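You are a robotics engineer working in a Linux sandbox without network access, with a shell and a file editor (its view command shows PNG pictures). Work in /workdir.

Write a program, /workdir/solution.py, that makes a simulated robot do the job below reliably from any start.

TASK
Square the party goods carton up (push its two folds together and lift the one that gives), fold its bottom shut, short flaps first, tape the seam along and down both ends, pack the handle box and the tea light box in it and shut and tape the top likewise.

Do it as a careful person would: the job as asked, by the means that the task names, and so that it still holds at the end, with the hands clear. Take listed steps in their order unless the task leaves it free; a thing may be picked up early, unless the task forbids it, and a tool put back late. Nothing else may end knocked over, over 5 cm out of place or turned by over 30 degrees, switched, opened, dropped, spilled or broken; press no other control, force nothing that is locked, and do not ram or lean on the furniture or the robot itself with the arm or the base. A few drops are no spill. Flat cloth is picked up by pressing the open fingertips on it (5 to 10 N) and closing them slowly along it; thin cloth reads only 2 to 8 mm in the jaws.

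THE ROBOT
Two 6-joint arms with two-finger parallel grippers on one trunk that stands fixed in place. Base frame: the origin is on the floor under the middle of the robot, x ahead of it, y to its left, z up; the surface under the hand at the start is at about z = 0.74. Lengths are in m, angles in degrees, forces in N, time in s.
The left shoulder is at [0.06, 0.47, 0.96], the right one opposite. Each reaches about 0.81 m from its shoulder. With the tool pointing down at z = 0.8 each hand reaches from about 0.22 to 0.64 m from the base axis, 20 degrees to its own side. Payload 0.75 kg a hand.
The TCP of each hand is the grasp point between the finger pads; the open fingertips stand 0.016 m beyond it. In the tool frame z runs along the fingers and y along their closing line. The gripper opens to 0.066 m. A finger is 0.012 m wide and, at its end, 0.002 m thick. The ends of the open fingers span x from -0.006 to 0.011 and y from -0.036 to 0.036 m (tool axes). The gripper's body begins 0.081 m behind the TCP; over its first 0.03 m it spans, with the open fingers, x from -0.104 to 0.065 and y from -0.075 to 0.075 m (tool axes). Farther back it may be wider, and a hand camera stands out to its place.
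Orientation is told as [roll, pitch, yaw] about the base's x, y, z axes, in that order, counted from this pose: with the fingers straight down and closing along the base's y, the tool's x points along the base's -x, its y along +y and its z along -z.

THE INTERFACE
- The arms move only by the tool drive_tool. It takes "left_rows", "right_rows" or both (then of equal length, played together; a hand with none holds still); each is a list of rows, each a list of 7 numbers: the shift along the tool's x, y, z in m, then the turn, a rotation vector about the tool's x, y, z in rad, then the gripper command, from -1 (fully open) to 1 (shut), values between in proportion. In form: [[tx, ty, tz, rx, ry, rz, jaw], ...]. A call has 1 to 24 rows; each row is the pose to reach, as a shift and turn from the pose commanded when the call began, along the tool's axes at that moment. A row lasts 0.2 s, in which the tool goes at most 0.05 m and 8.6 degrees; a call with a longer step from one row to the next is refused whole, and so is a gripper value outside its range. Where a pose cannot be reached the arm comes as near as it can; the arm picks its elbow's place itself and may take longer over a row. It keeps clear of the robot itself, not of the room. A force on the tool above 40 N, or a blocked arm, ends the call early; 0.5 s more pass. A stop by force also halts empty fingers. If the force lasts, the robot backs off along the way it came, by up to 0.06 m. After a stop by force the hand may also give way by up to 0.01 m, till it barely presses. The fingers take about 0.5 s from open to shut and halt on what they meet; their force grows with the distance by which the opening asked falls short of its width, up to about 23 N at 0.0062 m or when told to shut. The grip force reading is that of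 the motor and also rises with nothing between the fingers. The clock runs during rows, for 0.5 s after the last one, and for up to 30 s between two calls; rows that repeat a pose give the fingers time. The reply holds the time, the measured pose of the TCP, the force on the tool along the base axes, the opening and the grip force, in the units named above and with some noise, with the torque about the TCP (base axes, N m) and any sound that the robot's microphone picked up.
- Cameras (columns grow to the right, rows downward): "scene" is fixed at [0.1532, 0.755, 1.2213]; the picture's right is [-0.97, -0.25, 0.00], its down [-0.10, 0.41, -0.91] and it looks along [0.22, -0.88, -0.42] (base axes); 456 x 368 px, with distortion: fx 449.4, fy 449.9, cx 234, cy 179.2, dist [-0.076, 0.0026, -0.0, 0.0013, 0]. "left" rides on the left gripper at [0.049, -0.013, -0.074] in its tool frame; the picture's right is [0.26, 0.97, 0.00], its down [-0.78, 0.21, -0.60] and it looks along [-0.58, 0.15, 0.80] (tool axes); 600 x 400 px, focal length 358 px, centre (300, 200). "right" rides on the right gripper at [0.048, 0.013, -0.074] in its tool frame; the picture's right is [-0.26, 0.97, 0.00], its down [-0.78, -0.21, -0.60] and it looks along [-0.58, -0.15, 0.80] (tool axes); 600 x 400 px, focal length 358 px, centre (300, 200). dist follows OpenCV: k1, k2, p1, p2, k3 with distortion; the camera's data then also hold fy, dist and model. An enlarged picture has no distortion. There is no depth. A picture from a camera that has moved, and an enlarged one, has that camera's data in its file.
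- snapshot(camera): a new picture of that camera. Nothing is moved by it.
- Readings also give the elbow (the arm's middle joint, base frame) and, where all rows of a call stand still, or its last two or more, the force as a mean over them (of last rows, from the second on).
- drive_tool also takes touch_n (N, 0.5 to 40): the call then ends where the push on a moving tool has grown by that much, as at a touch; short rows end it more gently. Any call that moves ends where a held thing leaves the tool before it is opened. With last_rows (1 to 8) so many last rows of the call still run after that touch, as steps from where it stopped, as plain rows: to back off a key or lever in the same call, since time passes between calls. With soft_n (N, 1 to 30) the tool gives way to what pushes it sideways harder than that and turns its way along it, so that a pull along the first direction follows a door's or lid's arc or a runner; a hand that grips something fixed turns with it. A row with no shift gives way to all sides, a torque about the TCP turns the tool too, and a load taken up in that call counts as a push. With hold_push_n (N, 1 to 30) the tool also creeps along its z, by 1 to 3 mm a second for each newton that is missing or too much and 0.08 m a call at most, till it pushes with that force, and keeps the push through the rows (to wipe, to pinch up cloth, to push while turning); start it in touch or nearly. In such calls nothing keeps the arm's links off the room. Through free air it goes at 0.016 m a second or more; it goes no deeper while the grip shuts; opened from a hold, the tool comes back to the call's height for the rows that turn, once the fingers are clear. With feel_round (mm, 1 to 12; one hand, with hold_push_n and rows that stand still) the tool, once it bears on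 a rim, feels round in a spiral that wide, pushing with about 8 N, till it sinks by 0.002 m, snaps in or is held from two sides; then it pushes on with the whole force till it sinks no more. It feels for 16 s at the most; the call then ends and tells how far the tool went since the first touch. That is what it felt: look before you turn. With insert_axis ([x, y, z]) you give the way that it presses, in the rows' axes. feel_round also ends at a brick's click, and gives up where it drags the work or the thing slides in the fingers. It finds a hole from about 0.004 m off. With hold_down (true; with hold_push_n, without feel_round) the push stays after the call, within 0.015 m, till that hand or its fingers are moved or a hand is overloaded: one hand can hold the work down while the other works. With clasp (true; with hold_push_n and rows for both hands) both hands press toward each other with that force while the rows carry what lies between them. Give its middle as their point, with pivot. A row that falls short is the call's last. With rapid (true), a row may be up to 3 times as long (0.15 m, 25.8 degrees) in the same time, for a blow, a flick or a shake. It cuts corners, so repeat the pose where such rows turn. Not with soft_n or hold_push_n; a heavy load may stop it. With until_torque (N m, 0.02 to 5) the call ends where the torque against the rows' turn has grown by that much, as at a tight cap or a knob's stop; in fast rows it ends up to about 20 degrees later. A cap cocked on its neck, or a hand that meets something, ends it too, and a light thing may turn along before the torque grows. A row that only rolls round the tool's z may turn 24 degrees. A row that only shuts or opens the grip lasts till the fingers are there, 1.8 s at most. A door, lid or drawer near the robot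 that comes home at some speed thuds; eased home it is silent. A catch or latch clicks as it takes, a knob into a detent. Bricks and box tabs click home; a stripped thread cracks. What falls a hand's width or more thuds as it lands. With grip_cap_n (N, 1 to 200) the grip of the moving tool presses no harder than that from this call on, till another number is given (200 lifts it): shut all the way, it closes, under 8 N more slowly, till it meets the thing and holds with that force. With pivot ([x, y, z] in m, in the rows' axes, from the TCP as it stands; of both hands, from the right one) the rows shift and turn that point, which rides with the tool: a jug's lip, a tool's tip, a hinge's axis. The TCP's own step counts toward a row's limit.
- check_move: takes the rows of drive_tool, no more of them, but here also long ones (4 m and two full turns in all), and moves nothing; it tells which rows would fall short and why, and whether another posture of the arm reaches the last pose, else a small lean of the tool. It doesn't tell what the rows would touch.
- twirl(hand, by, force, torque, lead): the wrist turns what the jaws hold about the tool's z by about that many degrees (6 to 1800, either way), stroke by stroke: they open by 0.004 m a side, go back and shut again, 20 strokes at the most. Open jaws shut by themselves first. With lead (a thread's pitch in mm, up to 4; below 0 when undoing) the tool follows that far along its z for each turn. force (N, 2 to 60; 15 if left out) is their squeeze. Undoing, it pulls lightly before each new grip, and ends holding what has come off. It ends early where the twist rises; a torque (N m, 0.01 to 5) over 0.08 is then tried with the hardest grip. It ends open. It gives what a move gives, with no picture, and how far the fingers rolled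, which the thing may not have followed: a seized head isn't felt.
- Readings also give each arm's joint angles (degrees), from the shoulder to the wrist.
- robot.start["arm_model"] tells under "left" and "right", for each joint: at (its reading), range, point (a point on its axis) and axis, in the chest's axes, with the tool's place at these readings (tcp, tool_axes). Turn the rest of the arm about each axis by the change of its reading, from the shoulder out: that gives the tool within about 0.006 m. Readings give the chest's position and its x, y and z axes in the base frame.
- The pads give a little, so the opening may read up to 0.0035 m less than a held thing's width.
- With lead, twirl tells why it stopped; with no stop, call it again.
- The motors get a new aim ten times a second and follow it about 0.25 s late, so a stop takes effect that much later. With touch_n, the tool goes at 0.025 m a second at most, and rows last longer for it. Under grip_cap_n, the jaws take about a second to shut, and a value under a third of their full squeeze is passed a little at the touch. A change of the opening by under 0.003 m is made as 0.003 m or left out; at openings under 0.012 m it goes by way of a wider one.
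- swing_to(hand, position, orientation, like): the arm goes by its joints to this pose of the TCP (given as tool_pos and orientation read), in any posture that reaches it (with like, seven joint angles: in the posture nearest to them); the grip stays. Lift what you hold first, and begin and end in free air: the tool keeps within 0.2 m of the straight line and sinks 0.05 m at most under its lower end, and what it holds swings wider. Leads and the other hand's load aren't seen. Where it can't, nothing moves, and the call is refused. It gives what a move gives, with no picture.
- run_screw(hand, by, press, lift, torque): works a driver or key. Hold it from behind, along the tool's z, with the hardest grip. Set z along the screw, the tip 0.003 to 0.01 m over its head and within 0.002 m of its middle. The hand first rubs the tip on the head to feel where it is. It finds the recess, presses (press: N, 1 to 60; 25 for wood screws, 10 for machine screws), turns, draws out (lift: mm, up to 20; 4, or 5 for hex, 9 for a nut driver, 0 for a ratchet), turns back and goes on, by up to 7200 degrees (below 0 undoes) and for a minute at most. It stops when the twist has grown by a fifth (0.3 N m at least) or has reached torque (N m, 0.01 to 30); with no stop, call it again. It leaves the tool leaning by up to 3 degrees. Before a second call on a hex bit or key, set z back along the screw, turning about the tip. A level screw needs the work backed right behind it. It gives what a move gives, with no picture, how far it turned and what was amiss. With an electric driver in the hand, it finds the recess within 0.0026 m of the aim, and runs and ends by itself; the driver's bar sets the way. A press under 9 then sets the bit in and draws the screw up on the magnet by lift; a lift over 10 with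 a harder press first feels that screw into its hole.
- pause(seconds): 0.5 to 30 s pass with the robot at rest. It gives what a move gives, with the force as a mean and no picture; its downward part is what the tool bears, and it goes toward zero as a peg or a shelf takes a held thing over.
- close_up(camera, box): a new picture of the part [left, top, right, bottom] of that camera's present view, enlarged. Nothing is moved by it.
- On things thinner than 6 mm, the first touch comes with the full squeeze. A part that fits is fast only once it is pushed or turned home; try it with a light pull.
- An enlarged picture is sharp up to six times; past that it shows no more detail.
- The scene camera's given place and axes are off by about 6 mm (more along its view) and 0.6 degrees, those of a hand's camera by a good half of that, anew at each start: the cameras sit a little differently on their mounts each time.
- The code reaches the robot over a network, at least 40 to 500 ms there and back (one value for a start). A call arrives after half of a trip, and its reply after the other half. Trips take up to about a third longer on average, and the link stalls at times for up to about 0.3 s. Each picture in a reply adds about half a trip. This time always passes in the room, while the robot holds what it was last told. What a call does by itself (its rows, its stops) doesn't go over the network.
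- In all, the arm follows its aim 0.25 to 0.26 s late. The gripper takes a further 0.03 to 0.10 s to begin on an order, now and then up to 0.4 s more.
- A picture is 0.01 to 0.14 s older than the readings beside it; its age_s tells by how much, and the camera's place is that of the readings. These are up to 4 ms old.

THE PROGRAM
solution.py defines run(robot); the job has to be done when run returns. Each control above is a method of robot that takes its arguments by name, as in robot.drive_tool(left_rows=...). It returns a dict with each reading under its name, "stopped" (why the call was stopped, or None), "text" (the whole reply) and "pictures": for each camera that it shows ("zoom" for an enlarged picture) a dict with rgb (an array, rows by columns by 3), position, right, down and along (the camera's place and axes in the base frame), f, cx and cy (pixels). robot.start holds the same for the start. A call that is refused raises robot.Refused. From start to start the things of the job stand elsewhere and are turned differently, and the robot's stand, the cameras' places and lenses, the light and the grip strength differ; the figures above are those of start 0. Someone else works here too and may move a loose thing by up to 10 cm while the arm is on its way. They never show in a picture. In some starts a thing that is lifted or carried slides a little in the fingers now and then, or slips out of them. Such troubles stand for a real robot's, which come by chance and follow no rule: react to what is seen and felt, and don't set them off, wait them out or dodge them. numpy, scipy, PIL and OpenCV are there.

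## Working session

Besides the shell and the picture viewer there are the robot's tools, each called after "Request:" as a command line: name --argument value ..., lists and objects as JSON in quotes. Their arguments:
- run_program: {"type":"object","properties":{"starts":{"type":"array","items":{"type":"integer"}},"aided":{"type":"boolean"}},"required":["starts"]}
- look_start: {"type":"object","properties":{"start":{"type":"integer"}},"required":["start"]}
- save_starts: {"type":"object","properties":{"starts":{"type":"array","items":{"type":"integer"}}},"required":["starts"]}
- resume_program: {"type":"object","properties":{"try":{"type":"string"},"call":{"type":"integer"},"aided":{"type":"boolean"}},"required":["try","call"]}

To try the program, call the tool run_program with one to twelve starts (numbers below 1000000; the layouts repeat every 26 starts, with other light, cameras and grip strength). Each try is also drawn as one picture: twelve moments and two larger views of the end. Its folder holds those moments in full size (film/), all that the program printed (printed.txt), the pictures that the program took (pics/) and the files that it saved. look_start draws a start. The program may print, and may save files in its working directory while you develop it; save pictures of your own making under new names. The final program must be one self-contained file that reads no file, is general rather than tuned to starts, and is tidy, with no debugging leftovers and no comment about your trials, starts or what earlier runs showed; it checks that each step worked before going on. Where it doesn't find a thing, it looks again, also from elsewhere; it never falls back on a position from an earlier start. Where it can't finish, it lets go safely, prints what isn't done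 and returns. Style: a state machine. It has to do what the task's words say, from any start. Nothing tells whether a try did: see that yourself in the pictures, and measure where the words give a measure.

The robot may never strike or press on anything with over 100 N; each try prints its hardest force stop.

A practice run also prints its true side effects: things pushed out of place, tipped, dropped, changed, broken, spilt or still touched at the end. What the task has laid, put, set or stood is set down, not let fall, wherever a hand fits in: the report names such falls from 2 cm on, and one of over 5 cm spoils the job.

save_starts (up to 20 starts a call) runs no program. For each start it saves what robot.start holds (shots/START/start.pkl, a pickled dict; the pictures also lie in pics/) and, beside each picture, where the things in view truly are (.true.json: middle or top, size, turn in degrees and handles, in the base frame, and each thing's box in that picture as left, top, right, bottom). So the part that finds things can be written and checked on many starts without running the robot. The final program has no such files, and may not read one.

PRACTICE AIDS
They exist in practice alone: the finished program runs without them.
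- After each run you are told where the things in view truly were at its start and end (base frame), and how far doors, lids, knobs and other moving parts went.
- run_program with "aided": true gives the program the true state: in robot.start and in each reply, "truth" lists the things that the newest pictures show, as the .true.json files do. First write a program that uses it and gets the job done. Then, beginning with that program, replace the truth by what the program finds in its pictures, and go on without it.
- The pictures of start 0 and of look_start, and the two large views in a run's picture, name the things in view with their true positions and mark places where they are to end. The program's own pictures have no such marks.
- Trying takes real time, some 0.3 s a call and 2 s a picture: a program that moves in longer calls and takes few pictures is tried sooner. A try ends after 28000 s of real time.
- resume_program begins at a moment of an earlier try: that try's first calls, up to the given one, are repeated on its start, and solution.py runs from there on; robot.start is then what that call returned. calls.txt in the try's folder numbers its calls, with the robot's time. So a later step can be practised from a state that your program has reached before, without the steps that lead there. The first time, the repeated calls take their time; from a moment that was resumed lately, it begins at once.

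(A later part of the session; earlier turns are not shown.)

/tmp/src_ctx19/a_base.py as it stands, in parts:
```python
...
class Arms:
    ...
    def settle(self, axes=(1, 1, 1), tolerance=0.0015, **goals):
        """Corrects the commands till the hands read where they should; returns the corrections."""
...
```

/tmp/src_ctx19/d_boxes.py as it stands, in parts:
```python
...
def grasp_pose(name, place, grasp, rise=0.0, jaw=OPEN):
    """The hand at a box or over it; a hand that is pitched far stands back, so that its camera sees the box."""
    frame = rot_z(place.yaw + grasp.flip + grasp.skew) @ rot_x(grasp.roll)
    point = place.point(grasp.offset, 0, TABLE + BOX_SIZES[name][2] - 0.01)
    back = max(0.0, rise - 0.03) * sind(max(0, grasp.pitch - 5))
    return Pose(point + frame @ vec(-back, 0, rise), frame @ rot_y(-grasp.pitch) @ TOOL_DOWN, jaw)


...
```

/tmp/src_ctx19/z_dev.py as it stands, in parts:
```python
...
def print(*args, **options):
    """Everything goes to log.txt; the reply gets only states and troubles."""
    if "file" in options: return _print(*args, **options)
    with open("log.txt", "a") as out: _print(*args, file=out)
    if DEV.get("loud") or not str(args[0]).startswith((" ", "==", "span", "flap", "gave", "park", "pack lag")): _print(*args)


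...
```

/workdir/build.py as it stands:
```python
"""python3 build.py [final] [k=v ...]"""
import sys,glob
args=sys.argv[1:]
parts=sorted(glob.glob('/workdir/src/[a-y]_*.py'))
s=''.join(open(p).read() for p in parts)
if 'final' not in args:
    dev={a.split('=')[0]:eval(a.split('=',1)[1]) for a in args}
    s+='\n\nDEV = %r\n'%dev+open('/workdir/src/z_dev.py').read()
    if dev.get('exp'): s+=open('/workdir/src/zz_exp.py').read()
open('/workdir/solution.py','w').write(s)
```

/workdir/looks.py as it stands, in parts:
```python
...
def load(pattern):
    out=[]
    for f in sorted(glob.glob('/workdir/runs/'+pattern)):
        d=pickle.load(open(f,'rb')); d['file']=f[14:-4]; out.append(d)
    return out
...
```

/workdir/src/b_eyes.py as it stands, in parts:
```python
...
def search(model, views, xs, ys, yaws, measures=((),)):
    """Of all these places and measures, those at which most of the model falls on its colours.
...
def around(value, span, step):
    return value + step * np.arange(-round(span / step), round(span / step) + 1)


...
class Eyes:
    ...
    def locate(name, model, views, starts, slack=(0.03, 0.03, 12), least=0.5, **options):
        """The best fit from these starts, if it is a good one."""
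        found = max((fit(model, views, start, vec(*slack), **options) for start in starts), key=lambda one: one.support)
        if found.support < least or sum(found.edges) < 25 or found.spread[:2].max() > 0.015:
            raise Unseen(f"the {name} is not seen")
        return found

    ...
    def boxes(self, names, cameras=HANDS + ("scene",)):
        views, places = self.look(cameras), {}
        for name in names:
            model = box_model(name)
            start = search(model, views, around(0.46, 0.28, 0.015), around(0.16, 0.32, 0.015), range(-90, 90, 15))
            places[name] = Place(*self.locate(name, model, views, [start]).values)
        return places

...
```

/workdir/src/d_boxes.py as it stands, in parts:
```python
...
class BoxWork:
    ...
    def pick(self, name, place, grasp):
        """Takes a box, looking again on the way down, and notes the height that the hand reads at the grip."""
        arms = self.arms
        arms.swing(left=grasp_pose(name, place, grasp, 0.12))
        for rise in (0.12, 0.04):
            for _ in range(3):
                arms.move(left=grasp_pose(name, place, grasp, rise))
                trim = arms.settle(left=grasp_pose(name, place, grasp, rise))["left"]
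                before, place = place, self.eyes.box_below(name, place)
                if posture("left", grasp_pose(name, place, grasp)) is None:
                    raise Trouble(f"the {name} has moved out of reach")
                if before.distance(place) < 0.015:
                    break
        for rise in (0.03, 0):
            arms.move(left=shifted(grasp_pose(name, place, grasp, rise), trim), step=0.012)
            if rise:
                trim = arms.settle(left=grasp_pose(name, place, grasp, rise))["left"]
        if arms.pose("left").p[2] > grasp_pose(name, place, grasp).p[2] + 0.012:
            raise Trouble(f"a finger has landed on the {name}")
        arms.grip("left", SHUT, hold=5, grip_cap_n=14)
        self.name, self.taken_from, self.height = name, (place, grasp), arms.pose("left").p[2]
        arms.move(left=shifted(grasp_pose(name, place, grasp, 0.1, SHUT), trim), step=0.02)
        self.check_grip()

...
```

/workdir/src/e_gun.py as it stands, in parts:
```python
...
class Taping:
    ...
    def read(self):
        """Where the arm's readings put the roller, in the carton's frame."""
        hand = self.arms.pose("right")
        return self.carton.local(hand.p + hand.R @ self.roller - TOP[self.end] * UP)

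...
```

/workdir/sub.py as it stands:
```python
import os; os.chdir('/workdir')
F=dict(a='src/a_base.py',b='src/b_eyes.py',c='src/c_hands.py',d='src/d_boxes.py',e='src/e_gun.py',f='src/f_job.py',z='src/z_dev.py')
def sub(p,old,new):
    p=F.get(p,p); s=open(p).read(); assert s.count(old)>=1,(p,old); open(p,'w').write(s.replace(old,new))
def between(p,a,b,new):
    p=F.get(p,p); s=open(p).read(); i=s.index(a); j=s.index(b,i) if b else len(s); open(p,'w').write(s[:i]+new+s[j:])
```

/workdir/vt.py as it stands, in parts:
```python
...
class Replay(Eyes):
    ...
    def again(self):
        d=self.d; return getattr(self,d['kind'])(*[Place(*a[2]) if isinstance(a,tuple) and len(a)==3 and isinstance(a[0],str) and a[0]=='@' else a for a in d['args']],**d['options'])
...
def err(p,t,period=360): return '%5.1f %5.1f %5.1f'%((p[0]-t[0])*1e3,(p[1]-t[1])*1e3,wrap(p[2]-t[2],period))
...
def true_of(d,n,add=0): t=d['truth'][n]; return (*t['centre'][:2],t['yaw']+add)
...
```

```bash
cd /workdir && cat /tmp/p.py; python3 /tmp/p.py 132_start39@376 132_start48@456 132_start48@459; sed -n 148,156p runs/132_start48/log.txt | cut -c1-150; grep -n "boxes" runs/132_start48/log.txt | cut -c1-150
```

```text
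import sys; sys.path.insert(0,'/workdir')
exec(open('/workdir/vt.py').read())
import io,contextlib
ims=[]
for a in sys.argv[1:]:
    run,call=a.split('@')
    for d in load('%s*/look_%03d_*.pkl'%(run,int(call))):
        r=Replay(d)
        try:
            with contextlib.redirect_stdout(io.StringIO()): out=r.again()
        except Exception as e: out=repr(e)
        print(d['file'],[r.info(i) for i in range(len(r.last))],out)
        for i,(m,V,s,f) in enumerate(r.last):
            if i==len(r.last)-1 or i==0:
                ims+=[(overlay(v,m,f.values,c,crop=False),d['file']) for v,c in list(zip(V,f.corrections))[:1 if len(r.last)>1 else 3]]
sheet(ims,3,w=600)
132_start39/look_376_box_below ['sup 0.47 [64] spr [9.2 5.6 3.1] rot [1.6] sw [-0.] ds [-37. -24.  -7.]'] Place(x=np.float64(0.35399462759749406), y=np.float64(0.24151074617847088), yaw=np.float64(3.209387323758639))
132_start48/look_456_boxes ['sup 0.18 [0, 94] spr [10.7 14.9  1.6] rot [0.  0.2] sw [0.  0.2] ds [ 6. 27. -1.]'] {'tea light box': Place(x=np.float64(0.18140350861138174), y=np.float64(-0.1281597471525578), yaw=np.float64(-90.6449302286163))}
132_start48/look_459_boxes ['sup 0.24 [104, 24] spr [10.2  9.9  2.6] rot [2.4 0.2] sw [0.3 0.2] ds [ 4. 18.  7.]'] {'tea light box': Place(x=np.float64(0.3139112089306434), y=np.float64(0.1176448250742472), yaw=np.float64(52.49471249597358))}
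   [468] packed False sup 
== [468] top pack t=962
   [473] standing (370 -38 93.5) skew 2 short [1. 9.] long [-2.  2.] | lw=88 sup 0.87
   [476] boxes UNSEEN sup 0.19
   [479] boxes t(537 203 3.8)err(-13 -17 0.8) sup 0.54
   [483] box_below t(553 215 1.0)err(3 -5 -2.0) sup 0.95 0.96
   [487] box_below t(551 224 1.1)err(1 4 -1.9) sup 0.97 0.97
   [491] box_below t(551 220 0.8)err(1 -0 -2.2) sup 0.96 0.96
pack lag -0.0006
4:   [7] boxes h(294 12 -7.3)err(16 -11 -1.3) t(406 -53 -92.6)err(2 7 0.4) sup 0.59 0.92
10:   [37] boxes UNSEEN sup 0.95 0.30
11:   [41] boxes h(368 228 2.8)err(1 10 -0.2) t(404 -60 -95.7)err(0 -0 -2.7) sup 0.97 0.65
16:   [62] boxes h(370 224 3.4)err(3 6 0.4) t(556 224 1.9)err(6 4 -1.1) sup 0.94 0.85
126:   [420] boxes h(367 226 4.5)err(0 8 1.5) sup 0.67
139:   [456] boxes UNSEEN sup 0.18
140:   [459] boxes UNSEEN sup 0.24
141:   [462] boxes UNSEEN sup 0.21
151:   [476] boxes UNSEEN sup 0.19
152:   [479] boxes t(537 203 3.8)err(-13 -17 0.8) sup 0.54
```

View /workdir/view/a.png

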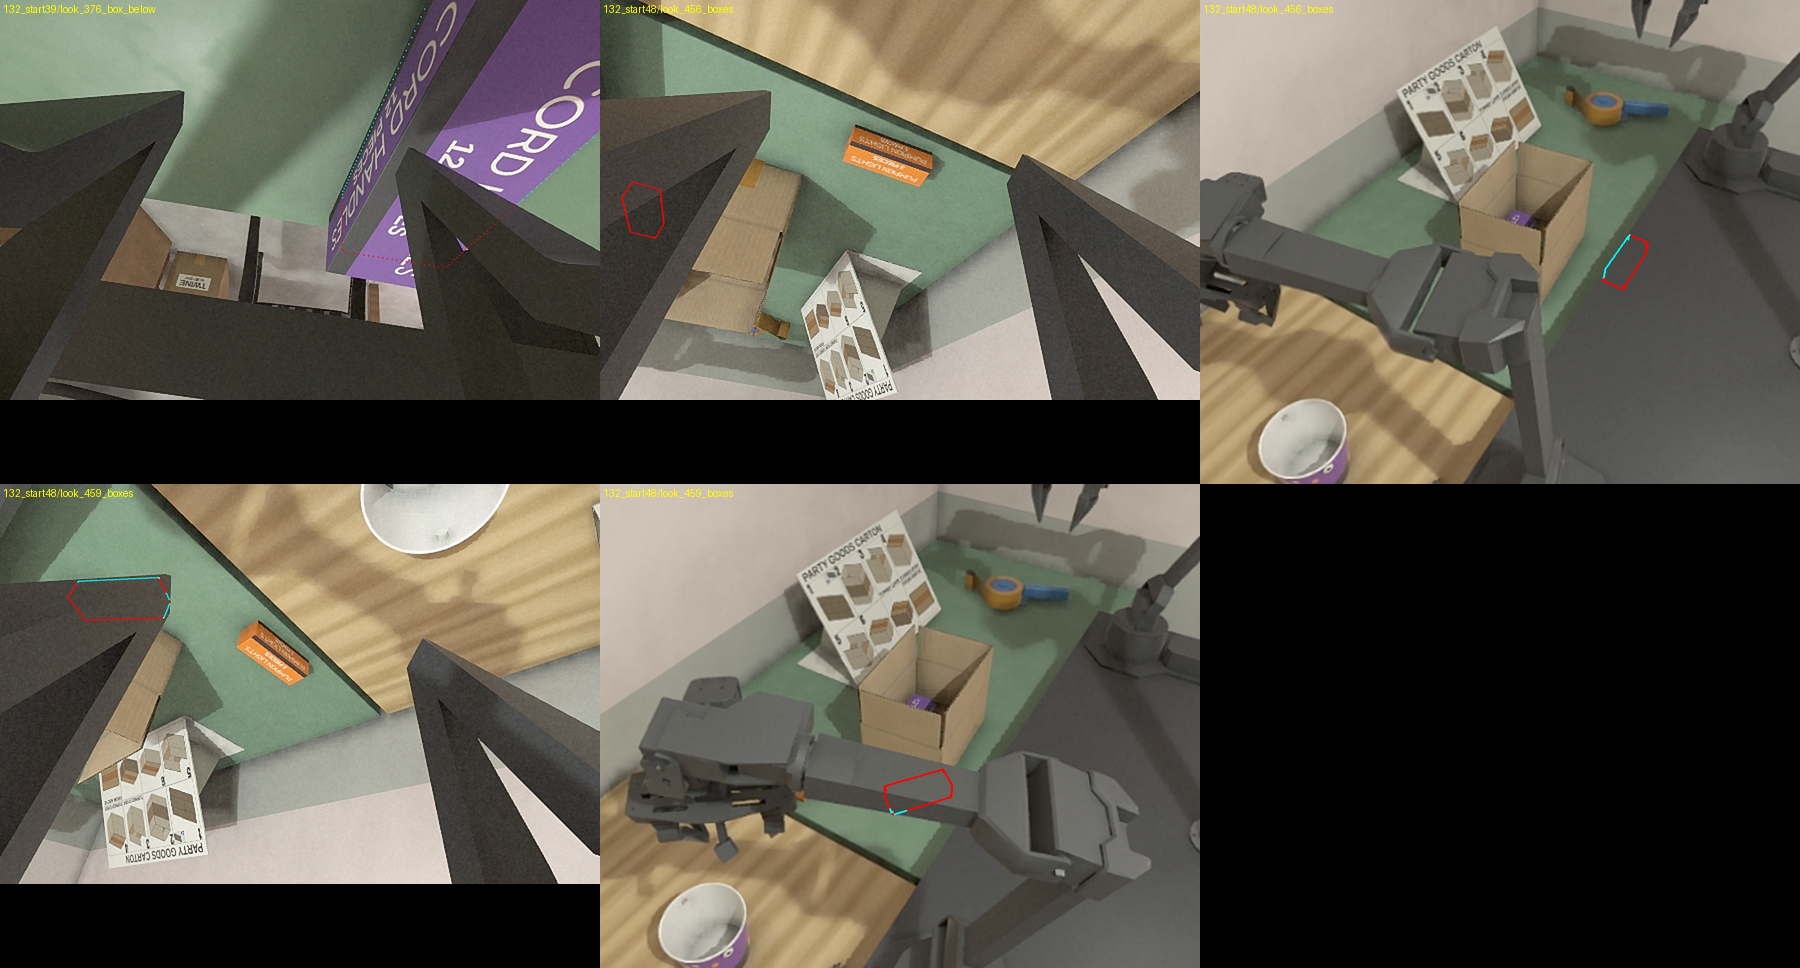

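```bash
cd /workdir && python3 - <<'E'
from sub import *
sub('b','''            start = search(model, views, around(0.46, 0.28, 0.015), around(0.16, 0.32, 0.015), range(-90, 90, 15))
''','''            start = search(model._replace(colours=dict(model.colours, dark=0)), views,
                           around(0.46, 0.28, 0.015), around(0.16, 0.32, 0.015), range(-90, 90, 15))
''')
sub('d','''            if rise:
                trim = arms.settle(left=grasp_pose(name, place, grasp, rise))["left"]
''','''            if rise:
                trim = np.minimum(arms.settle(left=grasp_pose(name, place, grasp, rise))["left"], (1, 1, 0.012))
''')
E
cat > /tmp/ev3.py <<'E'
exec(open('/workdir/vt.py').read())
D=load('1[123]*/look_*_boxes.pkl'); bad=0;n=0
for d in D:
    r=Replay(d); out=r.again()
    for (name,p),l in zip(out.items(),r.last):
        if name not in d['truth']: continue
        t=true_of(d,name); n+=1
        if l[3].support<0.6 or math.hypot(p.x-t[0],p.y-t[1])>0.022: print(d['file'],name,err(p,t,180),'%.2f'%l[3].support, name in d['fresh'])
print(n)
E
python3 /tmp/ev3.py
```

```text
112_start22/look_007_boxes handle box  11.7  -8.5   2.2 0.53 True
118_start21/look_056_boxes handle box   6.9 -28.0  -0.7 0.77 True
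118_start22/look_007_boxes handle box  12.6  -8.5   2.5 0.53 True
126_start33/look_412_boxes handle box -21.6  50.9   1.3 0.52 True
126_start48/look_007_boxes handle box  15.8 -10.9  -1.1 0.60 True
132_start48/look_007_boxes handle box  16.1 -10.7  -1.3 0.59 True
132_start48/look_456_boxes tea light box  -2.9  13.9  -3.1 0.58 True
132_start48/look_459_boxes tea light box  20.3  31.0   0.5 0.60 True
132_start48/look_462_boxes tea light box -18.5 -15.4  -2.0 0.55 True
132_start48/look_476_boxes tea light box  -2.8  15.5  -3.3 0.57 True
132_start48/look_479_boxes tea light box -12.9 -16.5   0.8 0.54 True
234
```

```bash
cd /workdir && python3 - <<'E'
from sub import *
sub('b','self.locate(name, model, views, [start]).values)\n        return places','self.locate(name, model, views, [start], least=0.42).values)\n        return places')
E
python3 build.py troubles=6
```

```text
(no output)
```

Request:
run_program --starts '[52,54,55,56,57,58,61,62,63,64,67,69]' --aided true

```text
start 52: the program ran to its end; ended at 1095 s after 629 calls; force stops 0; side effects: none; picture: runs/134_start52/film.png
truly, at the start (base frame, m): party goods carton middle [0.271, -0.126, 0.742], turned -64.0 degrees; handle box middle [0.27, 0.193, 0.759], turned -99.0 degrees; party goods carton inside top [0.222, -0.15, 0.828], turned -64.0 degrees; tea light box middle [0.443, 0.113, 0.758], turned -46.0 degrees; party goods carton left top flap middle [0.345, -0.051, 0.749], turned to 0.0 degrees (shut 90.0, open 0.0); party goods carton left wall middle [0.255, -0.094, 0.749], turned to 2.0 degrees (shut 90.0, open 0.0); party goods carton back wall middle [0.345, -0.279, 0.752], turned to 178.0 degrees (shut 90.0, open 0.0); party goods carton front top flap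 middle [0.364, -0.08, 0.742], turned to 0.0 degrees (shut 90.0, open 0.0); party goods carton back top flap middle [0.438, -0.233, 0.752], turned to 0.0 degrees (shut 90.0, open 0.0); party goods carton left bottom flap middle [0.165, -0.138, 0.749], turned to 0.0 degrees (shut 90.0, open 0.0); party goods carton back bottom flap middle [0.252, -0.324, 0.752], turned to 0.0 degrees (shut 90.0, open 0.0)
truly, at the end (base frame, m): party goods carton middle [0.381, -0.192, 0.802], turned 167.0 degrees; party goods carton back top flap middle [0.405, -0.064, 0.863], turned to 90.3 degrees (shut 90.0, open 0.0); party goods carton back wall middle [0.415, -0.022, 0.802], turned to 91.9 degrees (shut 90.0, open 0.0); party goods carton left top flap middle [0.474, -0.126, 0.859], turned to 90.0 degrees (shut 90.0, open 0.0); party goods carton right top flap middle [0.321, -0.088, 0.858], turned to 91.0 degrees (shut 90.0, open 0.0); party goods carton front top flap middle [0.391, -0.15, 0.863], turned to 90.1 degrees (shut 90.0, open 0.0); party goods carton left wall middle [0.517, -0.134, 0.802], turned to 88.1 degrees (shut 90.0, open 0.0); party goods carton right wall middle [0.279, -0.079, 0.802], turned to 88.1 degrees (shut 90.0, open 0.0); party goods carton back bottom flap middle [0.405, -0.064, 0.742], turned to 90.0 degrees (shut 90.0, open 0.0)
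truly, parts that move: party goods carton left top flap turns from 90 (shut) to 0 (open) degrees: 0 at the start, 0 to 148.7 on the way, 90 at the end; party goods carton left wall turns from 90 (shut) to 0 (open) degrees: 2 at the start, 2 to 132.6 on the way, 88.1 at the end; party goods carton back wall turns from 90 (shut) to 0 (open) degrees: 178 at the start, 47.4 to 178 on the way, 91.9 at the end; party goods carton front top flap turns from 90 (shut) to 0 (open) degrees: 0 at the start, -4.6 to 90.3 on the way, 90.1 at the end; party goods carton back top flap turns from 90 (shut) to 0 (open) degrees: 0 at the start, -5.2 to 90.3 on the way, 90.3 at the end; party goods carton left bottom flap turns from 90 (shut) to 0 (open) degrees: 0 at the start, -0.3 to 161.8 on the way, 89.7 at the end; party goods carton back bottom flap turns from 90 (shut) to 0 (open) degrees: 0 at the start, -3.2 to 90.3 on the way, 90 at the end; party goods carton front bottom flap turns from 90 (shut) to 0 (open) degrees: 0 at the start, -2.6 to 90.3 on the way, 90 at the end
rips {'far': 5, 'top': 12, 'near': 3}
pack handle box -0.0037016813189376663 [-0.0141 -0.0352  0.7847]
pack tea light box -2.864835185789616e-05 [-0.0134  0.0295  0.7809]
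rips {'far': 4, 'top': 11, 'near': 3}
END top None []

start 54: the program ran to its end; ended at 469 s after 293 calls; force stops 1, the hardest at 44 N; side effects: none; picture: runs/134_start54/film.png
truly, at the start (base frame, m): party goods carton middle [0.436, -0.219, 0.742], turned -75.0 degrees; handle box middle [0.358, 0.029, 0.759], turned -85.0 degrees; party goods carton inside top [0.383, -0.233, 0.828], turned -75.0 degrees; tea light box middle [0.5, 0.041, 0.758], turned -49.0 degrees; party goods carton back bottom flap middle [0.379, -0.41, 0.752], turned to 0.0 degrees (shut 90.0, open 0.0); party goods carton back wall middle [0.479, -0.384, 0.752], turned to 178.0 degrees (shut 90.0, open 0.0); party goods carton back top flap middle [0.579, -0.357, 0.752], turned to 0.0 degrees (shut 90.0, open 0.0); party goods carton front bottom flap middle [0.335, -0.246, 0.742], turned to 0.0 degrees (shut 90.0, open 0.0); party goods carton left bottom flap middle [0.33, -0.211, 0.749], turned to 0.0 degrees (shut 90.0, open 0.0); party goods carton left wall middle [0.427, -0.186, 0.749], turned to 2.0 degrees (shut 90.0, open 0.0); blue tape gun middle [0.578, -0.619, 0.769], turned 28.0 degrees; party goods carton front top flap middle [0.536, -0.193, 0.742], turned to 0.0 degrees (shut 90.0, open 0.0); party goods carton left top flap middle [0.523, -0.16, 0.749], turned to 0.0 degrees (shut 90.0, open 0.0)
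truly, at the end (base frame, m): party goods carton middle [0.309, -0.226, 0.886], turned -22.0 degrees; handle box middle [0.368, 0.219, 0.759], turned -4.0 degrees; party goods carton inside top [0.341, -0.145, 0.941], turned -22.0 degrees; tea light box middle [0.544, 0.226, 0.758], turned -4.0 degrees; party goods carton front bottom flap middle [0.318, -0.204, 0.983], turned to 33.2 degrees (shut 90.0, open 0.0); party goods carton left bottom flap middle [0.27, -0.119, 0.94], turned to 93.8 degrees (shut 90.0, open 0.0); party goods carton right bottom flap middle [0.418, -0.174, 0.942], turned to 91.6 degrees (shut 90.0, open 0.0); party goods carton back bottom flap middle [0.376, -0.076, 0.989], turned to 12.0 degrees (shut 90.0, open 0.0); party goods carton left wall middle [0.231, -0.101, 0.886], turned to 87.7 degrees (shut 90.0, open 0.0); party goods carton back wall middle [0.379, -0.067, 0.886], turned to 92.3 degrees (shut 90.0, open 0.0); party goods carton front top flap middle [0.309, -0.225, 0.783], turned to 1.2 degrees (shut 90.0, open 0.0); party goods carton left top flap middle [0.231, -0.101, 0.787], turned to 0.0 degrees (shut 90.0, open 0.0); party goods carton back top flap middle [0.38, -0.067, 0.783], turned to -0.7 degrees (shut 90.0, open 0.0)
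truly, parts that move: party goods carton back bottom flap turns from 90 (shut) to 0 (open) degrees: 0 at the start, -3.3 to 28.3 on the way, 12 at the end; party goods carton back wall turns from 90 (shut) to 0 (open) degrees: 178 at the start, 45 to 178 on the way, 92.3 at the end; party goods carton back top flap turns from 90 (shut) to 0 (open) degrees: 0 at the start, -9 to 8 on the way, -0.7 at the end; party goods carton front bottom flap turns from 90 (shut) to 0 (open) degrees: 0 at the start, -5.7 to 70.1 on the way, 33.2 at the end; party goods carton left bottom flap turns from 90 (shut) to 0 (open) degrees: 0 at the start, -1.8 to 167.6 on the way, 93.8 at the end; party goods carton left wall turns from 90 (shut) to 0 (open) degrees: 2 at the start, 2 to 135 on the way, 87.7 at the end; party goods carton front top flap turns from 90 (shut) to 0 (open) degrees: 0 at the start, -5.6 to 11.6 on the way, 1.2 at the end; party goods carton left top flap turns from 90 (shut) to 0 (open) degrees: 0 at the start, 0 to 0 on the way, 0 at the end
make_room: the tea light box has moved out of reach
place_blank: stopped in row 4 (right hand): the force on the tool passed its limit at 44 N (the readings are from after the stop)
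turn_for_taping: stopped in row 4 (left hand): the held thing left the tool
turn_for_taping: the flap is not between the fingers
turn_for_taping: stopped in row 4 (left hand): the held thing left the tool
turn_for_taping: the flap is not between the fingers
turn_for_taping: the flap is not between the fingers
END bottom recover ['fold the bottom shut', 'tape the bottom', 'pack the handle box', 'pack the tea light box', 'fold the top shut', 'tape the top', 'put the tape gun back']

start 55: the program ran to its end; ended at 256 s after 169 calls; force stops 6, the hardest at 42 N; side effects: parcel back is still touched; picture: runs/134_start55/film.png
truly, at the start (base frame, m): handle box middle [0.357, 0.13, 0.759], turned 51.0 degrees; party goods carton inside top [0.477, -0.227, 0.828], turned -103.0 degrees; tea light box middle [0.533, 0.037, 0.758], turned -1.0 degrees; small bucket middle [0.51, 0.594, 0.794], turned -102.0 degrees; party goods carton front bottom flap middle [0.429, -0.216, 0.742], turned to 0.0 degrees (shut 90.0, open 0.0); party goods carton left bottom flap middle [0.441, -0.182, 0.749], turned to 0.0 degrees (shut 90.0, open 0.0); party goods carton back bottom flap middle [0.39, -0.381, 0.752], turned to 0.0 degrees (shut 90.0, open 0.0); party goods carton left wall middle [0.538, -0.206, 0.749], turned to 2.0 degrees (shut 90.0, open 0.0); small bucket middle [0.525, 0.762, 0.794], turned -76.0 degrees; party goods carton back wall middle [0.491, -0.405, 0.752], turned to 178.0 degrees (shut 90.0, open 0.0); party goods carton left top flap middle [0.635, -0.229, 0.749], turned to 0.0 degrees (shut 90.0, open 0.0); party goods carton front top flap middle [0.631, -0.264, 0.742], turned to 0.0 degrees (shut 90.0, open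 0.0); party goods carton back top flap middle [0.592, -0.429, 0.752], turned to 0.0 degrees (shut 90.0, open 0.0); small bucket middle [0.515, 0.93, 0.794], turned -86.0 degrees; carton leaflet middle [0.807, -0.289, 0.873], turned -92.0 degrees
truly, at the end (base frame, m): party goods carton middle [0.411, -0.096, 0.743], turned -99.0 degrees; handle box middle [0.371, 0.219, 0.759], turned -1.0 degrees; party goods carton inside top [0.357, -0.088, 0.83], turned -99.0 degrees; tea light box middle [0.546, 0.219, 0.758], turned 1.0 degrees; party goods carton back bottom flap middle [0.281, -0.247, 0.751], turned to 0.0 degrees (shut 90.0, open 0.0); party goods carton back wall middle [0.383, -0.264, 0.751], turned to 178.0 degrees (shut 90.0, open 0.0); party goods carton left wall middle [0.417, -0.062, 0.75], turned to 2.0 degrees (shut 90.0, open 0.0); party goods carton left bottom flap middle [0.318, -0.045, 0.75], turned to -0.0 degrees (shut 90.0, open 0.0); party goods carton front bottom flap middle [0.309, -0.079, 0.743], turned to 0.2 degrees (shut 90.0, open 0.0); party goods carton left top flap middle [0.516, -0.078, 0.75], turned to 0.0 degrees (shut 90.0, open 0.0); party goods carton back top flap middle [0.486, -0.281, 0.751], turned to 0.0 degrees (shut 90.0, open 0.0); party goods carton front top flap middle [0.514, -0.113, 0.743], turned to 0.0 degrees (shut 90.0, open 0.0); blue tape gun middle [0.547, -0.678, 0.769], turned 31.0 degrees
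truly, parts that move: party goods carton front bottom flap turns from 90 (shut) to 0 (open) degrees: 0 at the start, 0 to 0.2 on the way, 0.2 at the end; party goods carton left bottom flap turns from 90 (shut) to 0 (open) degrees: 0 at the start, 0 to 0 on the way, -0 at the end; party goods carton back bottom flap turns from 90 (shut) to 0 (open) degrees: 0 at the start, 0 to 0 on the way, 0 at the end; party goods carton left wall turns from 90 (shut) to 0 (open) degrees: 2 at the start, 2 to 2 on the way, 2 at the end; party goods carton back wall turns from 90 (shut) to 0 (open) degrees: 178 at the start, 178 to 178 on the way, 178 at the end; party goods carton left top flap turns from 90 (shut) to 0 (open) degrees: 0 at the start, 0 to 0 on the way, 0 at the end; party goods carton front top flap turns from 90 (shut) to 0 (open) degrees: 0 at the start, 0 to 0 on the way, 0 at the end; party goods carton back top flap turns from 90 (shut) to 0 (open) degrees: 0 at the start, 0 to 0 on the way, 0 at the end
make_room: the tea light box has moved out of reach
place_blank: stopped in row 4 (right hand): the force on the tool passed its limit at 42 N (the readings are from after the stop)
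place_blank: stopped in row 4 (right hand): the force on the tool passed its limit at 42 N (the readings are from after the stop)
place_blank: stopped in row 4 (right hand): the force on the tool passed its limit at 42 N (the readings are from after the stop)
place_blank: stopped in row 4 (right hand): the force on the tool passed its limit at 40 N (the readings are from after the stop)
place_blank: stopped in row 4 (right hand): the force on the tool passed its limit at 40 N (the readings are from after the stop)
place_blank: stopped in row 4 (right hand): the force on the tool passed its limit at 40 N (the readings are from after the stop)
END bottom recover ['square the carton up', 'fold the bottom shut', 'tape the bottom', 'pack the handle box', 'pack the tea light box', 'fold the top shut', 'tape the top', 'put the tape gun back']

start 56: the program ran to its end; ended at 1032 s after 650 calls; force stops 6, the hardest at 47 N; side effects: none; picture: runs/134_start56/film.png
truly, at the start (base frame, m): handle box middle [0.381, 0.197, 0.759], turned -94.0 degrees; party goods carton inside top [0.411, -0.1, 0.828], turned -114.0 degrees; tea light box middle [0.609, 0.115, 0.758], turned -65.0 degrees; party goods carton back wall middle [0.391, -0.277, 0.752], turned to 178.0 degrees (shut 90.0, open 0.0); party goods carton back bottom flap middle [0.296, -0.234, 0.752], turned to 0.0 degrees (shut 90.0, open 0.0); party goods carton right wall middle [0.377, -0.309, 0.745], turned to 2.0 degrees (shut 90.0, open 0.0); party goods carton back top flap middle [0.486, -0.319, 0.752], turned to 0.0 degrees (shut 90.0, open 0.0); party goods carton front bottom flap middle [0.366, -0.079, 0.742], turned to 0.0 degrees (shut 90.0, open 0.0); small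 bucket middle [0.51, 0.644, 0.794], turned -102.0 degrees; party goods carton left bottom flap middle [0.384, -0.049, 0.749], turned to 0.0 degrees (shut 90.0, open 0.0); party goods carton left wall middle [0.475, -0.09, 0.749], turned to 2.0 degrees (shut 90.0, open 0.0); small bucket middle [0.525, 0.812, 0.794], turned -76.0 degrees; party goods carton front top flap middle [0.556, -0.164, 0.742], turned to 0.0 degrees (shut 90.0, open 0.0); party goods carton left top flap middle [0.566, -0.131, 0.749], turned to 0.0 degrees (shut 90.0, open 0.0); small bucket middle [0.515, 0.98, 0.794], turned -86.0 degrees; carton leaflet middle [0.757, -0.254, 0.873], turned -100.0 degrees
truly, at the end (base frame, m): party goods carton middle [0.287, -0.051, 0.802], turned 97.0 degrees; handle box middle [0.364, 0.226, 0.759], turned -4.0 degrees; tea light box middle [0.542, 0.225, 0.758], turned -4.0 degrees; party goods carton left top flap middle [0.387, -0.159, 0.902], turned to 0.0 degrees (shut 90.0, open 0.0); party goods carton right top flap middle [0.358, 0.083, 0.902], turned to -0.0 degrees (shut 90.0, open 0.0); party goods carton front top flap middle [0.285, -0.051, 0.906], turned to -1.5 degrees (shut 90.0, open 0.0); party goods carton left wall middle [0.387, -0.159, 0.803], turned to 87.8 degrees (shut 90.0, open 0.0); party goods carton back top flap middle [0.457, -0.025, 0.907], turned to 0.9 degrees (shut 90.0, open 0.0)
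truly, parts that move: party goods carton back wall turns from 90 (shut) to 0 (open) degrees: 178 at the start, 45 to 178 on the way, 92.2 at the end; party goods carton back bottom flap turns from 90 (shut) to 0 (open) degrees: 0 at the start, -2 to 90.4 on the way, 89.9 at the end; party goods carton right wall turns from 90 (shut) to 0 (open) degrees: 2 at the start, 2 to 135 on the way, 87.8 at the end; party goods carton back top flap turns from 90 (shut) to 0 (open) degrees: 0 at the start, -1.2 to 6.6 on the way, 0.9 at the end; party goods carton front bottom flap turns from 90 (shut) to 0 (open) degrees: 0 at the start, -1.3 to 90.6 on the way, 89.9 at the end; party goods carton left bottom flap turns from 90 (shut) to 0 (open) degrees: 0 at the start, 0 to 164.5 on the way, 89.7 at the end; party goods carton left wall turns from 90 (shut) to 0 (open) degrees: 2 at the start, 2 to 135 on the way, 87.8 at the end; party goods carton front top flap turns from 90 (shut) to 0 (open) degrees: 0 at the start, -4.2 to 2.8 on the way, -1.5 at the end
place_blank: stopped in row 6 (left hand): the force on the tool passed its limit at 40 N (the readings are from after the stop)
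place_blank: stopped in row 6 (left hand): the force on the tool passed its limit at 40 N (the readings are from after the stop)
place_blank: stopped in row 3 (right hand): the force on the tool passed its limit at 47 N (the readings are from after the stop)
place_blank: stopped in row 6 (left hand): the force on the tool passed its limit at 40 N (the readings are from after the stop)
place_blank: stopped in row 3 (right hand): the force on the tool passed its limit at 42 N (the readings are from after the stop)
place_blank: stopped in row 3 (right hand): the force on the tool passed its limit at 42 N (the readings are from after the stop)
rips {'far': 4, 'top': 12, 'near': 3}
END top None ['pack the handle box', 'pack the tea light box', 'fold the top shut', 'tape the top', 'put the tape gun back']

start 57: the program ran to its end; ended at 238 s after 183 calls; force stops 0; side effects: none; picture: runs/134_start57/film.png
truly, at the start (base frame, m): party goods carton middle [0.448, -0.249, 0.742], turned -111.0 degrees; handle box middle [0.389, 0.091, 0.759], turned -104.0 degrees; party goods carton inside top [0.397, -0.229, 0.828], turned -111.0 degrees; tea light box middle [0.527, 0.058, 0.758], turned -24.0 degrees; party goods carton back wall middle [0.385, -0.407, 0.752], turned to 178.0 degrees (shut 90.0, open 0.0); party goods carton back top flap middle [0.482, -0.445, 0.752], turned to 0.0 degrees (shut 90.0, open 0.0); party goods carton left wall middle [0.46, -0.216, 0.749], turned to 2.0 degrees (shut 90.0, open 0.0); party goods carton front top flap middle [0.544, -0.287, 0.742], turned to 0.0 degrees (shut 90.0, open 0.0); party goods carton left top flap middle [0.553, -0.253, 0.749], turned to 0.0 degrees (shut 90.0, open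 0.0); party goods carton back bottom flap middle [0.289, -0.369, 0.752], turned to 0.0 degrees (shut 90.0, open 0.0); party goods carton front bottom flap middle [0.351, -0.211, 0.742], turned to 0.0 degrees (shut 90.0, open 0.0); party goods carton right bottom flap middle [0.28, -0.403, 0.745], turned to -0.0 degrees (shut 90.0, open 0.0); party goods carton left bottom flap middle [0.367, -0.18, 0.749], turned to 0.0 degrees (shut 90.0, open 0.0); carton leaflet middle [0.752, -0.271, 0.873], turned -92.0 degrees; blue tape gun middle [0.398, -0.693, 0.769], turned 7.0 degrees
truly, at the end (base frame, m): party goods carton middle [0.448, -0.249, 0.742], turned -111.0 degrees; handle box middle [0.362, 0.213, 0.759], turned -176.0 degrees; tea light box middle [0.527, 0.058, 0.758], turned -24.0 degrees; party goods carton left wall middle [0.46, -0.216, 0.749], turned to 2.0 degrees (shut 90.0, open 0.0); party goods carton left bottom flap middle [0.367, -0.18, 0.749], turned to 0.0 degrees (shut 90.0, open 0.0); party goods carton left top flap middle [0.553, -0.253, 0.749], turned to 0.0 degrees (shut 90.0, open 0.0); party goods carton front bottom flap middle [0.351, -0.211, 0.742], turned to 0.0 degrees (shut 90.0, open 0.0); carton leaflet middle [0.752, -0.271, 0.873], turned -92.0 degrees; party goods carton back bottom flap middle [0.289, -0.369, 0.752], turned to 0.0 degrees (shut 90.0, open 0.0)
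truly, parts that move: party goods carton back wall turns from 90 (shut) to 0 (open) degrees: 178 at the start, 178 to 178 on the way, 178 at the end; party goods carton back top flap turns from 90 (shut) to 0 (open) degrees: 0 at the start, 0 to 0 on the way, 0 at the end; party goods carton left wall turns from 90 (shut) to 0 (open) degrees: 2 at the start, 2 to 2 on the way, 2 at the end; party goods carton front top flap turns from 90 (shut) to 0 (open) degrees: 0 at the start, 0 to 0 on the way, 0 at the end; party goods carton left top flap turns from 90 (shut) to 0 (open) degrees: 0 at the start, 0 to 0 on the way, 0 at the end; party goods carton back bottom flap turns from 90 (shut) to 0 (open) degrees: 0 at the start, 0 to 0 on the way, 0 at the end; party goods carton front bottom flap turns from 90 (shut) to 0 (open) degrees: 0 at the start, 0 to 0 on the way, 0 at the end; party goods carton right bottom flap turns from 90 (shut) to 0 (open) degrees: -0 at the start, -0 to -0 on the way, -0 at the end
make_room: the tea light box has moved out of reach
make_room: the tea light box has moved out of reach
make_room: the tea light box has moved out of reach
make_room: the tea light box has moved out of reach
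make_room: the tea light box has moved out of reach
make_room: the tea light box has moved out of reach
make_room: the tea light box has moved out of reach
END bottom recover ['square the carton up', 'fold the bottom shut', 'tape the bottom', 'pack the handle box', 'pack the tea light box', 'fold the top shut', 'tape the top', 'put the tape gun back']

start 58: the program ran to its end; ended at 212 s after 146 calls; force stops 4, the hardest at 53 N; side effects: parcel back is still touched; parcel left is still touched; picture: runs/134_start58/film.png
truly, at the start (base frame, m): party goods carton middle [0.386, -0.066, 0.742], turned -116.0 degrees; handle box middle [0.266, 0.337, 0.759], turned 62.0 degrees; party goods carton inside top [0.337, -0.042, 0.828], turned -116.0 degrees; tea light box middle [0.409, 0.279, 0.758], turned 119.0 degrees; party goods carton left wall middle [0.401, -0.035, 0.749], turned to 2.0 degrees (shut 90.0, open 0.0); party goods carton left bottom flap middle [0.311, 0.009, 0.749], turned to 0.0 degrees (shut 90.0, open 0.0); party goods carton front bottom flap middle [0.293, -0.021, 0.742], turned to 0.0 degrees (shut 90.0, open 0.0); party goods carton left top flap middle [0.491, -0.078, 0.749], turned to 0.0 degrees (shut 90.0, open 0.0); party goods carton back wall middle [0.312, -0.219, 0.752], turned to 178.0 degrees (shut 90.0, open 0.0); party goods carton front top flap middle [0.479, -0.112, 0.742], turned to 0.0 degrees (shut 90.0, open 0.0); party goods carton back bottom flap middle [0.218, -0.174, 0.752], turned to 0.0 degrees (shut 90.0, open 0.0); party goods carton back top flap middle [0.405, -0.264, 0.752], turned to 0.0 degrees (shut 90.0, open 0.0); carton leaflet middle [0.696, -0.043, 0.873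], turned -88.0 degrees
truly, at the end (base frame, m): party goods carton middle [0.388, -0.065, 0.742], turned -128.0 degrees; handle box middle [0.553, 0.344, 0.759], turned -2.0 degrees; party goods carton inside top [0.345, -0.032, 0.828], turned -128.0 degrees; tea light box middle [0.358, 0.341, 0.758], turned 177.0 degrees; party goods carton left wall middle [0.409, -0.038, 0.748], turned to 2.0 degrees (shut 90.0, open 0.0); party goods carton back wall middle [0.284, -0.2, 0.751], turned to 178.0 degrees (shut 90.0, open 0.0); party goods carton left bottom flap middle [0.33, 0.023, 0.748], turned to -0.0 degrees (shut 90.0, open 0.0); party goods carton back bottom flap middle [0.202, -0.137, 0.751], turned to -0.0 degrees (shut 90.0, open 0.0); party goods carton front bottom flap middle [0.306, -0.002, 0.742], turned to 0.2 degrees (shut 90.0, open 0.0); party goods carton left top flap middle [0.489, -0.099, 0.748], turned to 0.1 degrees (shut 90.0, open 0.0); party goods carton back top flap middle [0.367, -0.263, 0.751], turned to 0.0 degrees (shut 90.0, open 0.0); party goods carton front top flap middle [0.47, -0.129, 0.742], turned to 0.1 degrees (shut 90.0, open 0.0); carton leaflet middle [0.696, -0.043, 0.873], turned -88.0 degrees; blue tape gun middle [0.49, -0.475, 0.769], turned 0.0 degrees
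truly, parts that move: party goods carton left wall turns from 90 (shut) to 0 (open) degrees: 2 at the start, 2 to 2 on the way, 2 at the end; party goods carton left bottom flap turns from 90 (shut) to 0 (open) degrees: 0 at the start, 0 to 0 on the way, -0 at the end; party goods carton front bottom flap turns from 90 (shut) to 0 (open) degrees: 0 at the start, 0 to 0.2 on the way, 0.2 at the end; party goods carton left top flap turns from 90 (shut) to 0 (open) degrees: 0 at the start, 0 to 0.1 on the way, 0.1 at the end; party goods carton back wall turns from 90 (shut) to 0 (open) degrees: 178 at the start, 178 to 178 on the way, 178 at the end; party goods carton front top flap turns from 90 (shut) to 0 (open) degrees: 0 at the start, 0 to 0.1 on the way, 0.1 at the end; party goods carton back bottom flap turns from 90 (shut) to 0 (open) degrees: 0 at the start, 0 to 0 on the way, -0 at the end; party goods carton back top flap turns from 90 (shut) to 0 (open) degrees: 0 at the start, 0 to 0 on the way, 0 at the end
make_room: stopped in row 7 (left hand): the held thing left the tool
recover: the handle box is not in the hand
place_blank: stopped in row 3 (right hand): the force on the tool passed its limit at 53 N (the readings are from after the stop)
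place_blank: stopped in row 3 (right hand): the force on the tool passed its limit at 46 N (the readings are from after the stop)
place_blank: stopped in row 3 (right hand): the force on the tool passed its limit at 45 N (the readings are from after the stop)
place_blank: stopped in row 3 (right hand): the force on the tool passed its limit at 44 N (the readings are from after the stop)
place_blank: right hand out of reach, approached as far as the arm can: row 3 (row 3: the arm would meet the robot's body
END bottom recover ['square the carton up', 'fold the bottom shut', 'tape the bottom', 'pack the handle box', 'pack the tea light box', 'fold the top shut', 'tape the top', 'put the tape gun back']

start 61: the program ran to its end; ended at 1106 s after 650 calls; force stops 0; side effects: none; picture: runs/134_start61/film.png
truly, at the start (base frame, m): party goods carton middle [0.272, -0.238, 0.742], turned -80.0 degrees; handle box middle [0.262, 0.004, 0.759], turned 120.0 degrees; party goods carton inside top [0.218, -0.248, 0.828], turned -80.0 degrees; tea light box middle [0.486, 0.065, 0.758], turned -109.0 degrees; small bucket middle [0.41, 0.544, 0.794], turned -102.0 degrees; party goods carton back top flap middle [0.402, -0.389, 0.752], turned to 0.0 degrees (shut 90.0, open 0.0); party goods carton back wall middle [0.3, -0.406, 0.752], turned to 178.0 degrees (shut 90.0, open 0.0); small bucket middle [0.425, 0.712, 0.794], turned -76.0 degrees; party goods carton back bottom flap middle [0.198, -0.423, 0.752], turned to 0.0 degrees (shut 90.0, open 0.0); party goods carton front top flap middle [0.374, -0.221, 0.742], turned to 0.0 degrees (shut 90.0, open 0.0); blue tape gun middle [0.404, -0.639, 0.769], turned 3.0 degrees; party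 goods carton left top flap middle [0.364, -0.187, 0.749], turned to 0.0 degrees (shut 90.0, open 0.0); party goods carton left wall middle [0.266, -0.204, 0.749], turned to 2.0 degrees (shut 90.0, open 0.0); carton leaflet middle [0.694, -0.36, 0.873], turned -93.0 degrees; party goods carton left bottom flap middle [0.167, -0.22, 0.749], turned to 0.0 degrees (shut 90.0, open 0.0); small bucket middle [0.415, 0.88, 0.794], turned -86.0 degrees
truly, at the end (base frame, m): party goods carton middle [0.38, -0.218, 0.802], turned 172.0 degrees; party goods carton back top flap middle [0.393, -0.088, 0.863], turned to 90.2 degrees (shut 90.0, open 0.0); party goods carton back wall middle [0.399, -0.045, 0.802], turned to 92.2 degrees (shut 90.0, open 0.0); party goods carton left top flap middle [0.467, -0.144, 0.859], turned to 89.9 degrees (shut 90.0, open 0.0); party goods carton right top flap middle [0.312, -0.118, 0.858], turned to 91.2 degrees (shut 90.0, open 0.0); party goods carton front top flap middle [0.387, -0.175, 0.863], turned to 90.2 degrees (shut 90.0, open 0.0); party goods carton left wall middle [0.51, -0.149, 0.802], turned to 87.8 degrees (shut 90.0, open 0.0); party goods carton right wall middle [0.269, -0.113, 0.802], turned to 87.8 degrees (shut 90.0, open 0.0)
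truly, parts that move: party goods carton back top flap turns from 90 (shut) to 0 (open) degrees: 0 at the start, -7 to 90.3 on the way, 90.2 at the end; party goods carton back wall turns from 90 (shut) to 0 (open) degrees: 178 at the start, 47.4 to 178 on the way, 92.2 at the end; party goods carton back bottom flap turns from 90 (shut) to 0 (open) degrees: 0 at the start, -6.3 to 90.3 on the way, 90 at the end; party goods carton front top flap turns from 90 (shut) to 0 (open) degrees: 0 at the start, -11.5 to 90.3 on the way, 90.2 at the end; party goods carton left top flap turns from 90 (shut) to 0 (open) degrees: 0 at the start, -2.4 to 149 on the way, 89.9 at the end; party goods carton left wall turns from 90 (shut) to 0 (open) degrees: 2 at the start, 2 to 132.6 on the way, 87.8 at the end; party goods carton left bottom flap turns from 90 (shut) to 0 (open) degrees: 0 at the start, -1.6 to 163.7 on the way, 89.7 at the end; party goods carton right top flap turns from 90 (shut) to 0 (open) degrees: -0 at the start, -2.6 to 163.4 on the way, 91.2 at the end
rips {'far': 4, 'top': 11, 'near': 3}
pack handle box -0.0031016813189376213 [-0.0081 -0.035   0.7822]
pack tea light box 0.0005713516481420378 [-0.0088  0.0298  0.7828]
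rips {'far': 6, 'top': 10, 'near': 3}
END top None []

start 62: the program ran to its end; ended at 1205 s after 750 calls; force stops 0; side effects: none; picture: runs/134_start62/film.png
truly, at the start (base frame, m): party goods carton middle [0.489, -0.229, 0.742], turned -90.0 degrees; handle box middle [0.34, 0.103, 0.759], turned 109.0 degrees; party goods carton inside top [0.434, -0.229, 0.828], turned -90.0 degrees; tea light box middle [0.475, 0.004, 0.758], turned 88.0 degrees; party goods carton front bottom flap middle [0.385, -0.229, 0.742], turned to 0.0 degrees (shut 90.0, open 0.0); party goods carton left bottom flap middle [0.389, -0.194, 0.749], turned to 0.0 degrees (shut 90.0, open 0.0); party goods carton back bottom flap middle [0.385, -0.399, 0.752], turned to 0.0 degrees (shut 90.0, open 0.0); party goods carton left wall middle [0.489, -0.194, 0.749], turned to 2.0 degrees (shut 90.0, open 0.0); party goods carton right bottom flap middle [0.389, -0.434, 0.745], turned to -0.0 degrees (shut 90.0, open 0.0); party goods carton back wall middle [0.489, -0.399, 0.752], turned to 178.0 degrees (shut 90.0, open 0.0); party goods carton left top flap middle [0.589, -0.194, 0.749], turned to 0.0 degrees (shut 90.0, open 0.0); party goods carton front top flap middle [0.593, -0.229, 0.742], turned to 0.0 degrees (shut 90.0, open 0.0); party goods carton back top flap middle [0.592, -0.399, 0.752], turned to 0.0 degrees (shut 90.0, open 0.0)
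truly, at the end (base frame, m): party goods carton middle [0.374, -0.2, 0.802], turned 165.0 degrees; party goods carton back top flap middle [0.402, -0.073, 0.864], turned to 89.4 degrees (shut 90.0, open 0.0); party goods carton back wall middle [0.414, -0.031, 0.802], turned to 92.3 degrees (shut 90.0, open 0.0); party goods carton left top flap middle [0.469, -0.138, 0.859], turned to 89.8 degrees (shut 90.0, open 0.0); party goods carton right top flap middle [0.318, -0.093, 0.858], turned to 91.5 degrees (shut 90.0, open 0.0); party goods carton front top flap middle [0.385, -0.158, 0.863], turned to 90.1 degrees (shut 90.0, open 0.0); party goods carton left wall middle [0.511, -0.148, 0.802], turned to 87.7 degrees (shut 90.0, open 0.0); party goods carton right wall middle [0.276, -0.083, 0.802], turned to 87.7 degrees (shut 90.0, open 0.0)
truly, parts that move: party goods carton front bottom flap turns from 90 (shut) to 0 (open) degrees: 0 at the start, -4.8 to 90.4 on the way, 90 at the end; party goods carton left bottom flap turns from 90 (shut) to 0 (open) degrees: 0 at the start, -0.2 to 164.6 on the way, 89.7 at the end; party goods carton back bottom flap turns from 90 (shut) to 0 (open) degrees: 0 at the start, -4.9 to 90.3 on the way, 90.1 at the end; party goods carton left wall turns from 90 (shut) to 0 (open) degrees: 2 at the start, 2 to 127.2 on the way, 87.7 at the end; party goods carton right bottom flap turns from 90 (shut) to 0 (open) degrees: -0 at the start, -0.3 to 163.9 on the way, 89.7 at the end; party goods carton back wall turns from 90 (shut) to 0 (open) degrees: 178 at the start, 52.8 to 178 on the way, 92.3 at the end; party goods carton left top flap turns from 90 (shut) to 0 (open) degrees: 0 at the start, 0 to 149.1 on the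 way, 89.8 at the end; party goods carton front top flap turns from 90 (shut) to 0 (open) degrees: 0 at the start, -4.7 to 90.3 on the way, 90.1 at the end
square_up: the carton is not between the hands
rips {'far': 4, 'top': 12, 'near': 3}
pack handle box -0.0027016813189376654 [-0.0112 -0.0323  0.7836]
pack: stopped in row 7 (left hand): the held thing left the tool
pack tea light box 0.0004713516481420488 [-0.011   0.0332  0.7851]
rips {'far': 6, 'top': 12, 'near': 5}
END top None []

start 63: the program ran to its end; ended at 1256 s after 687 calls; force stops 1, the hardest at 40 N; side effects: parcel back top is still touched; parcel front top is still touched; picture: runs/134_start63/film.png
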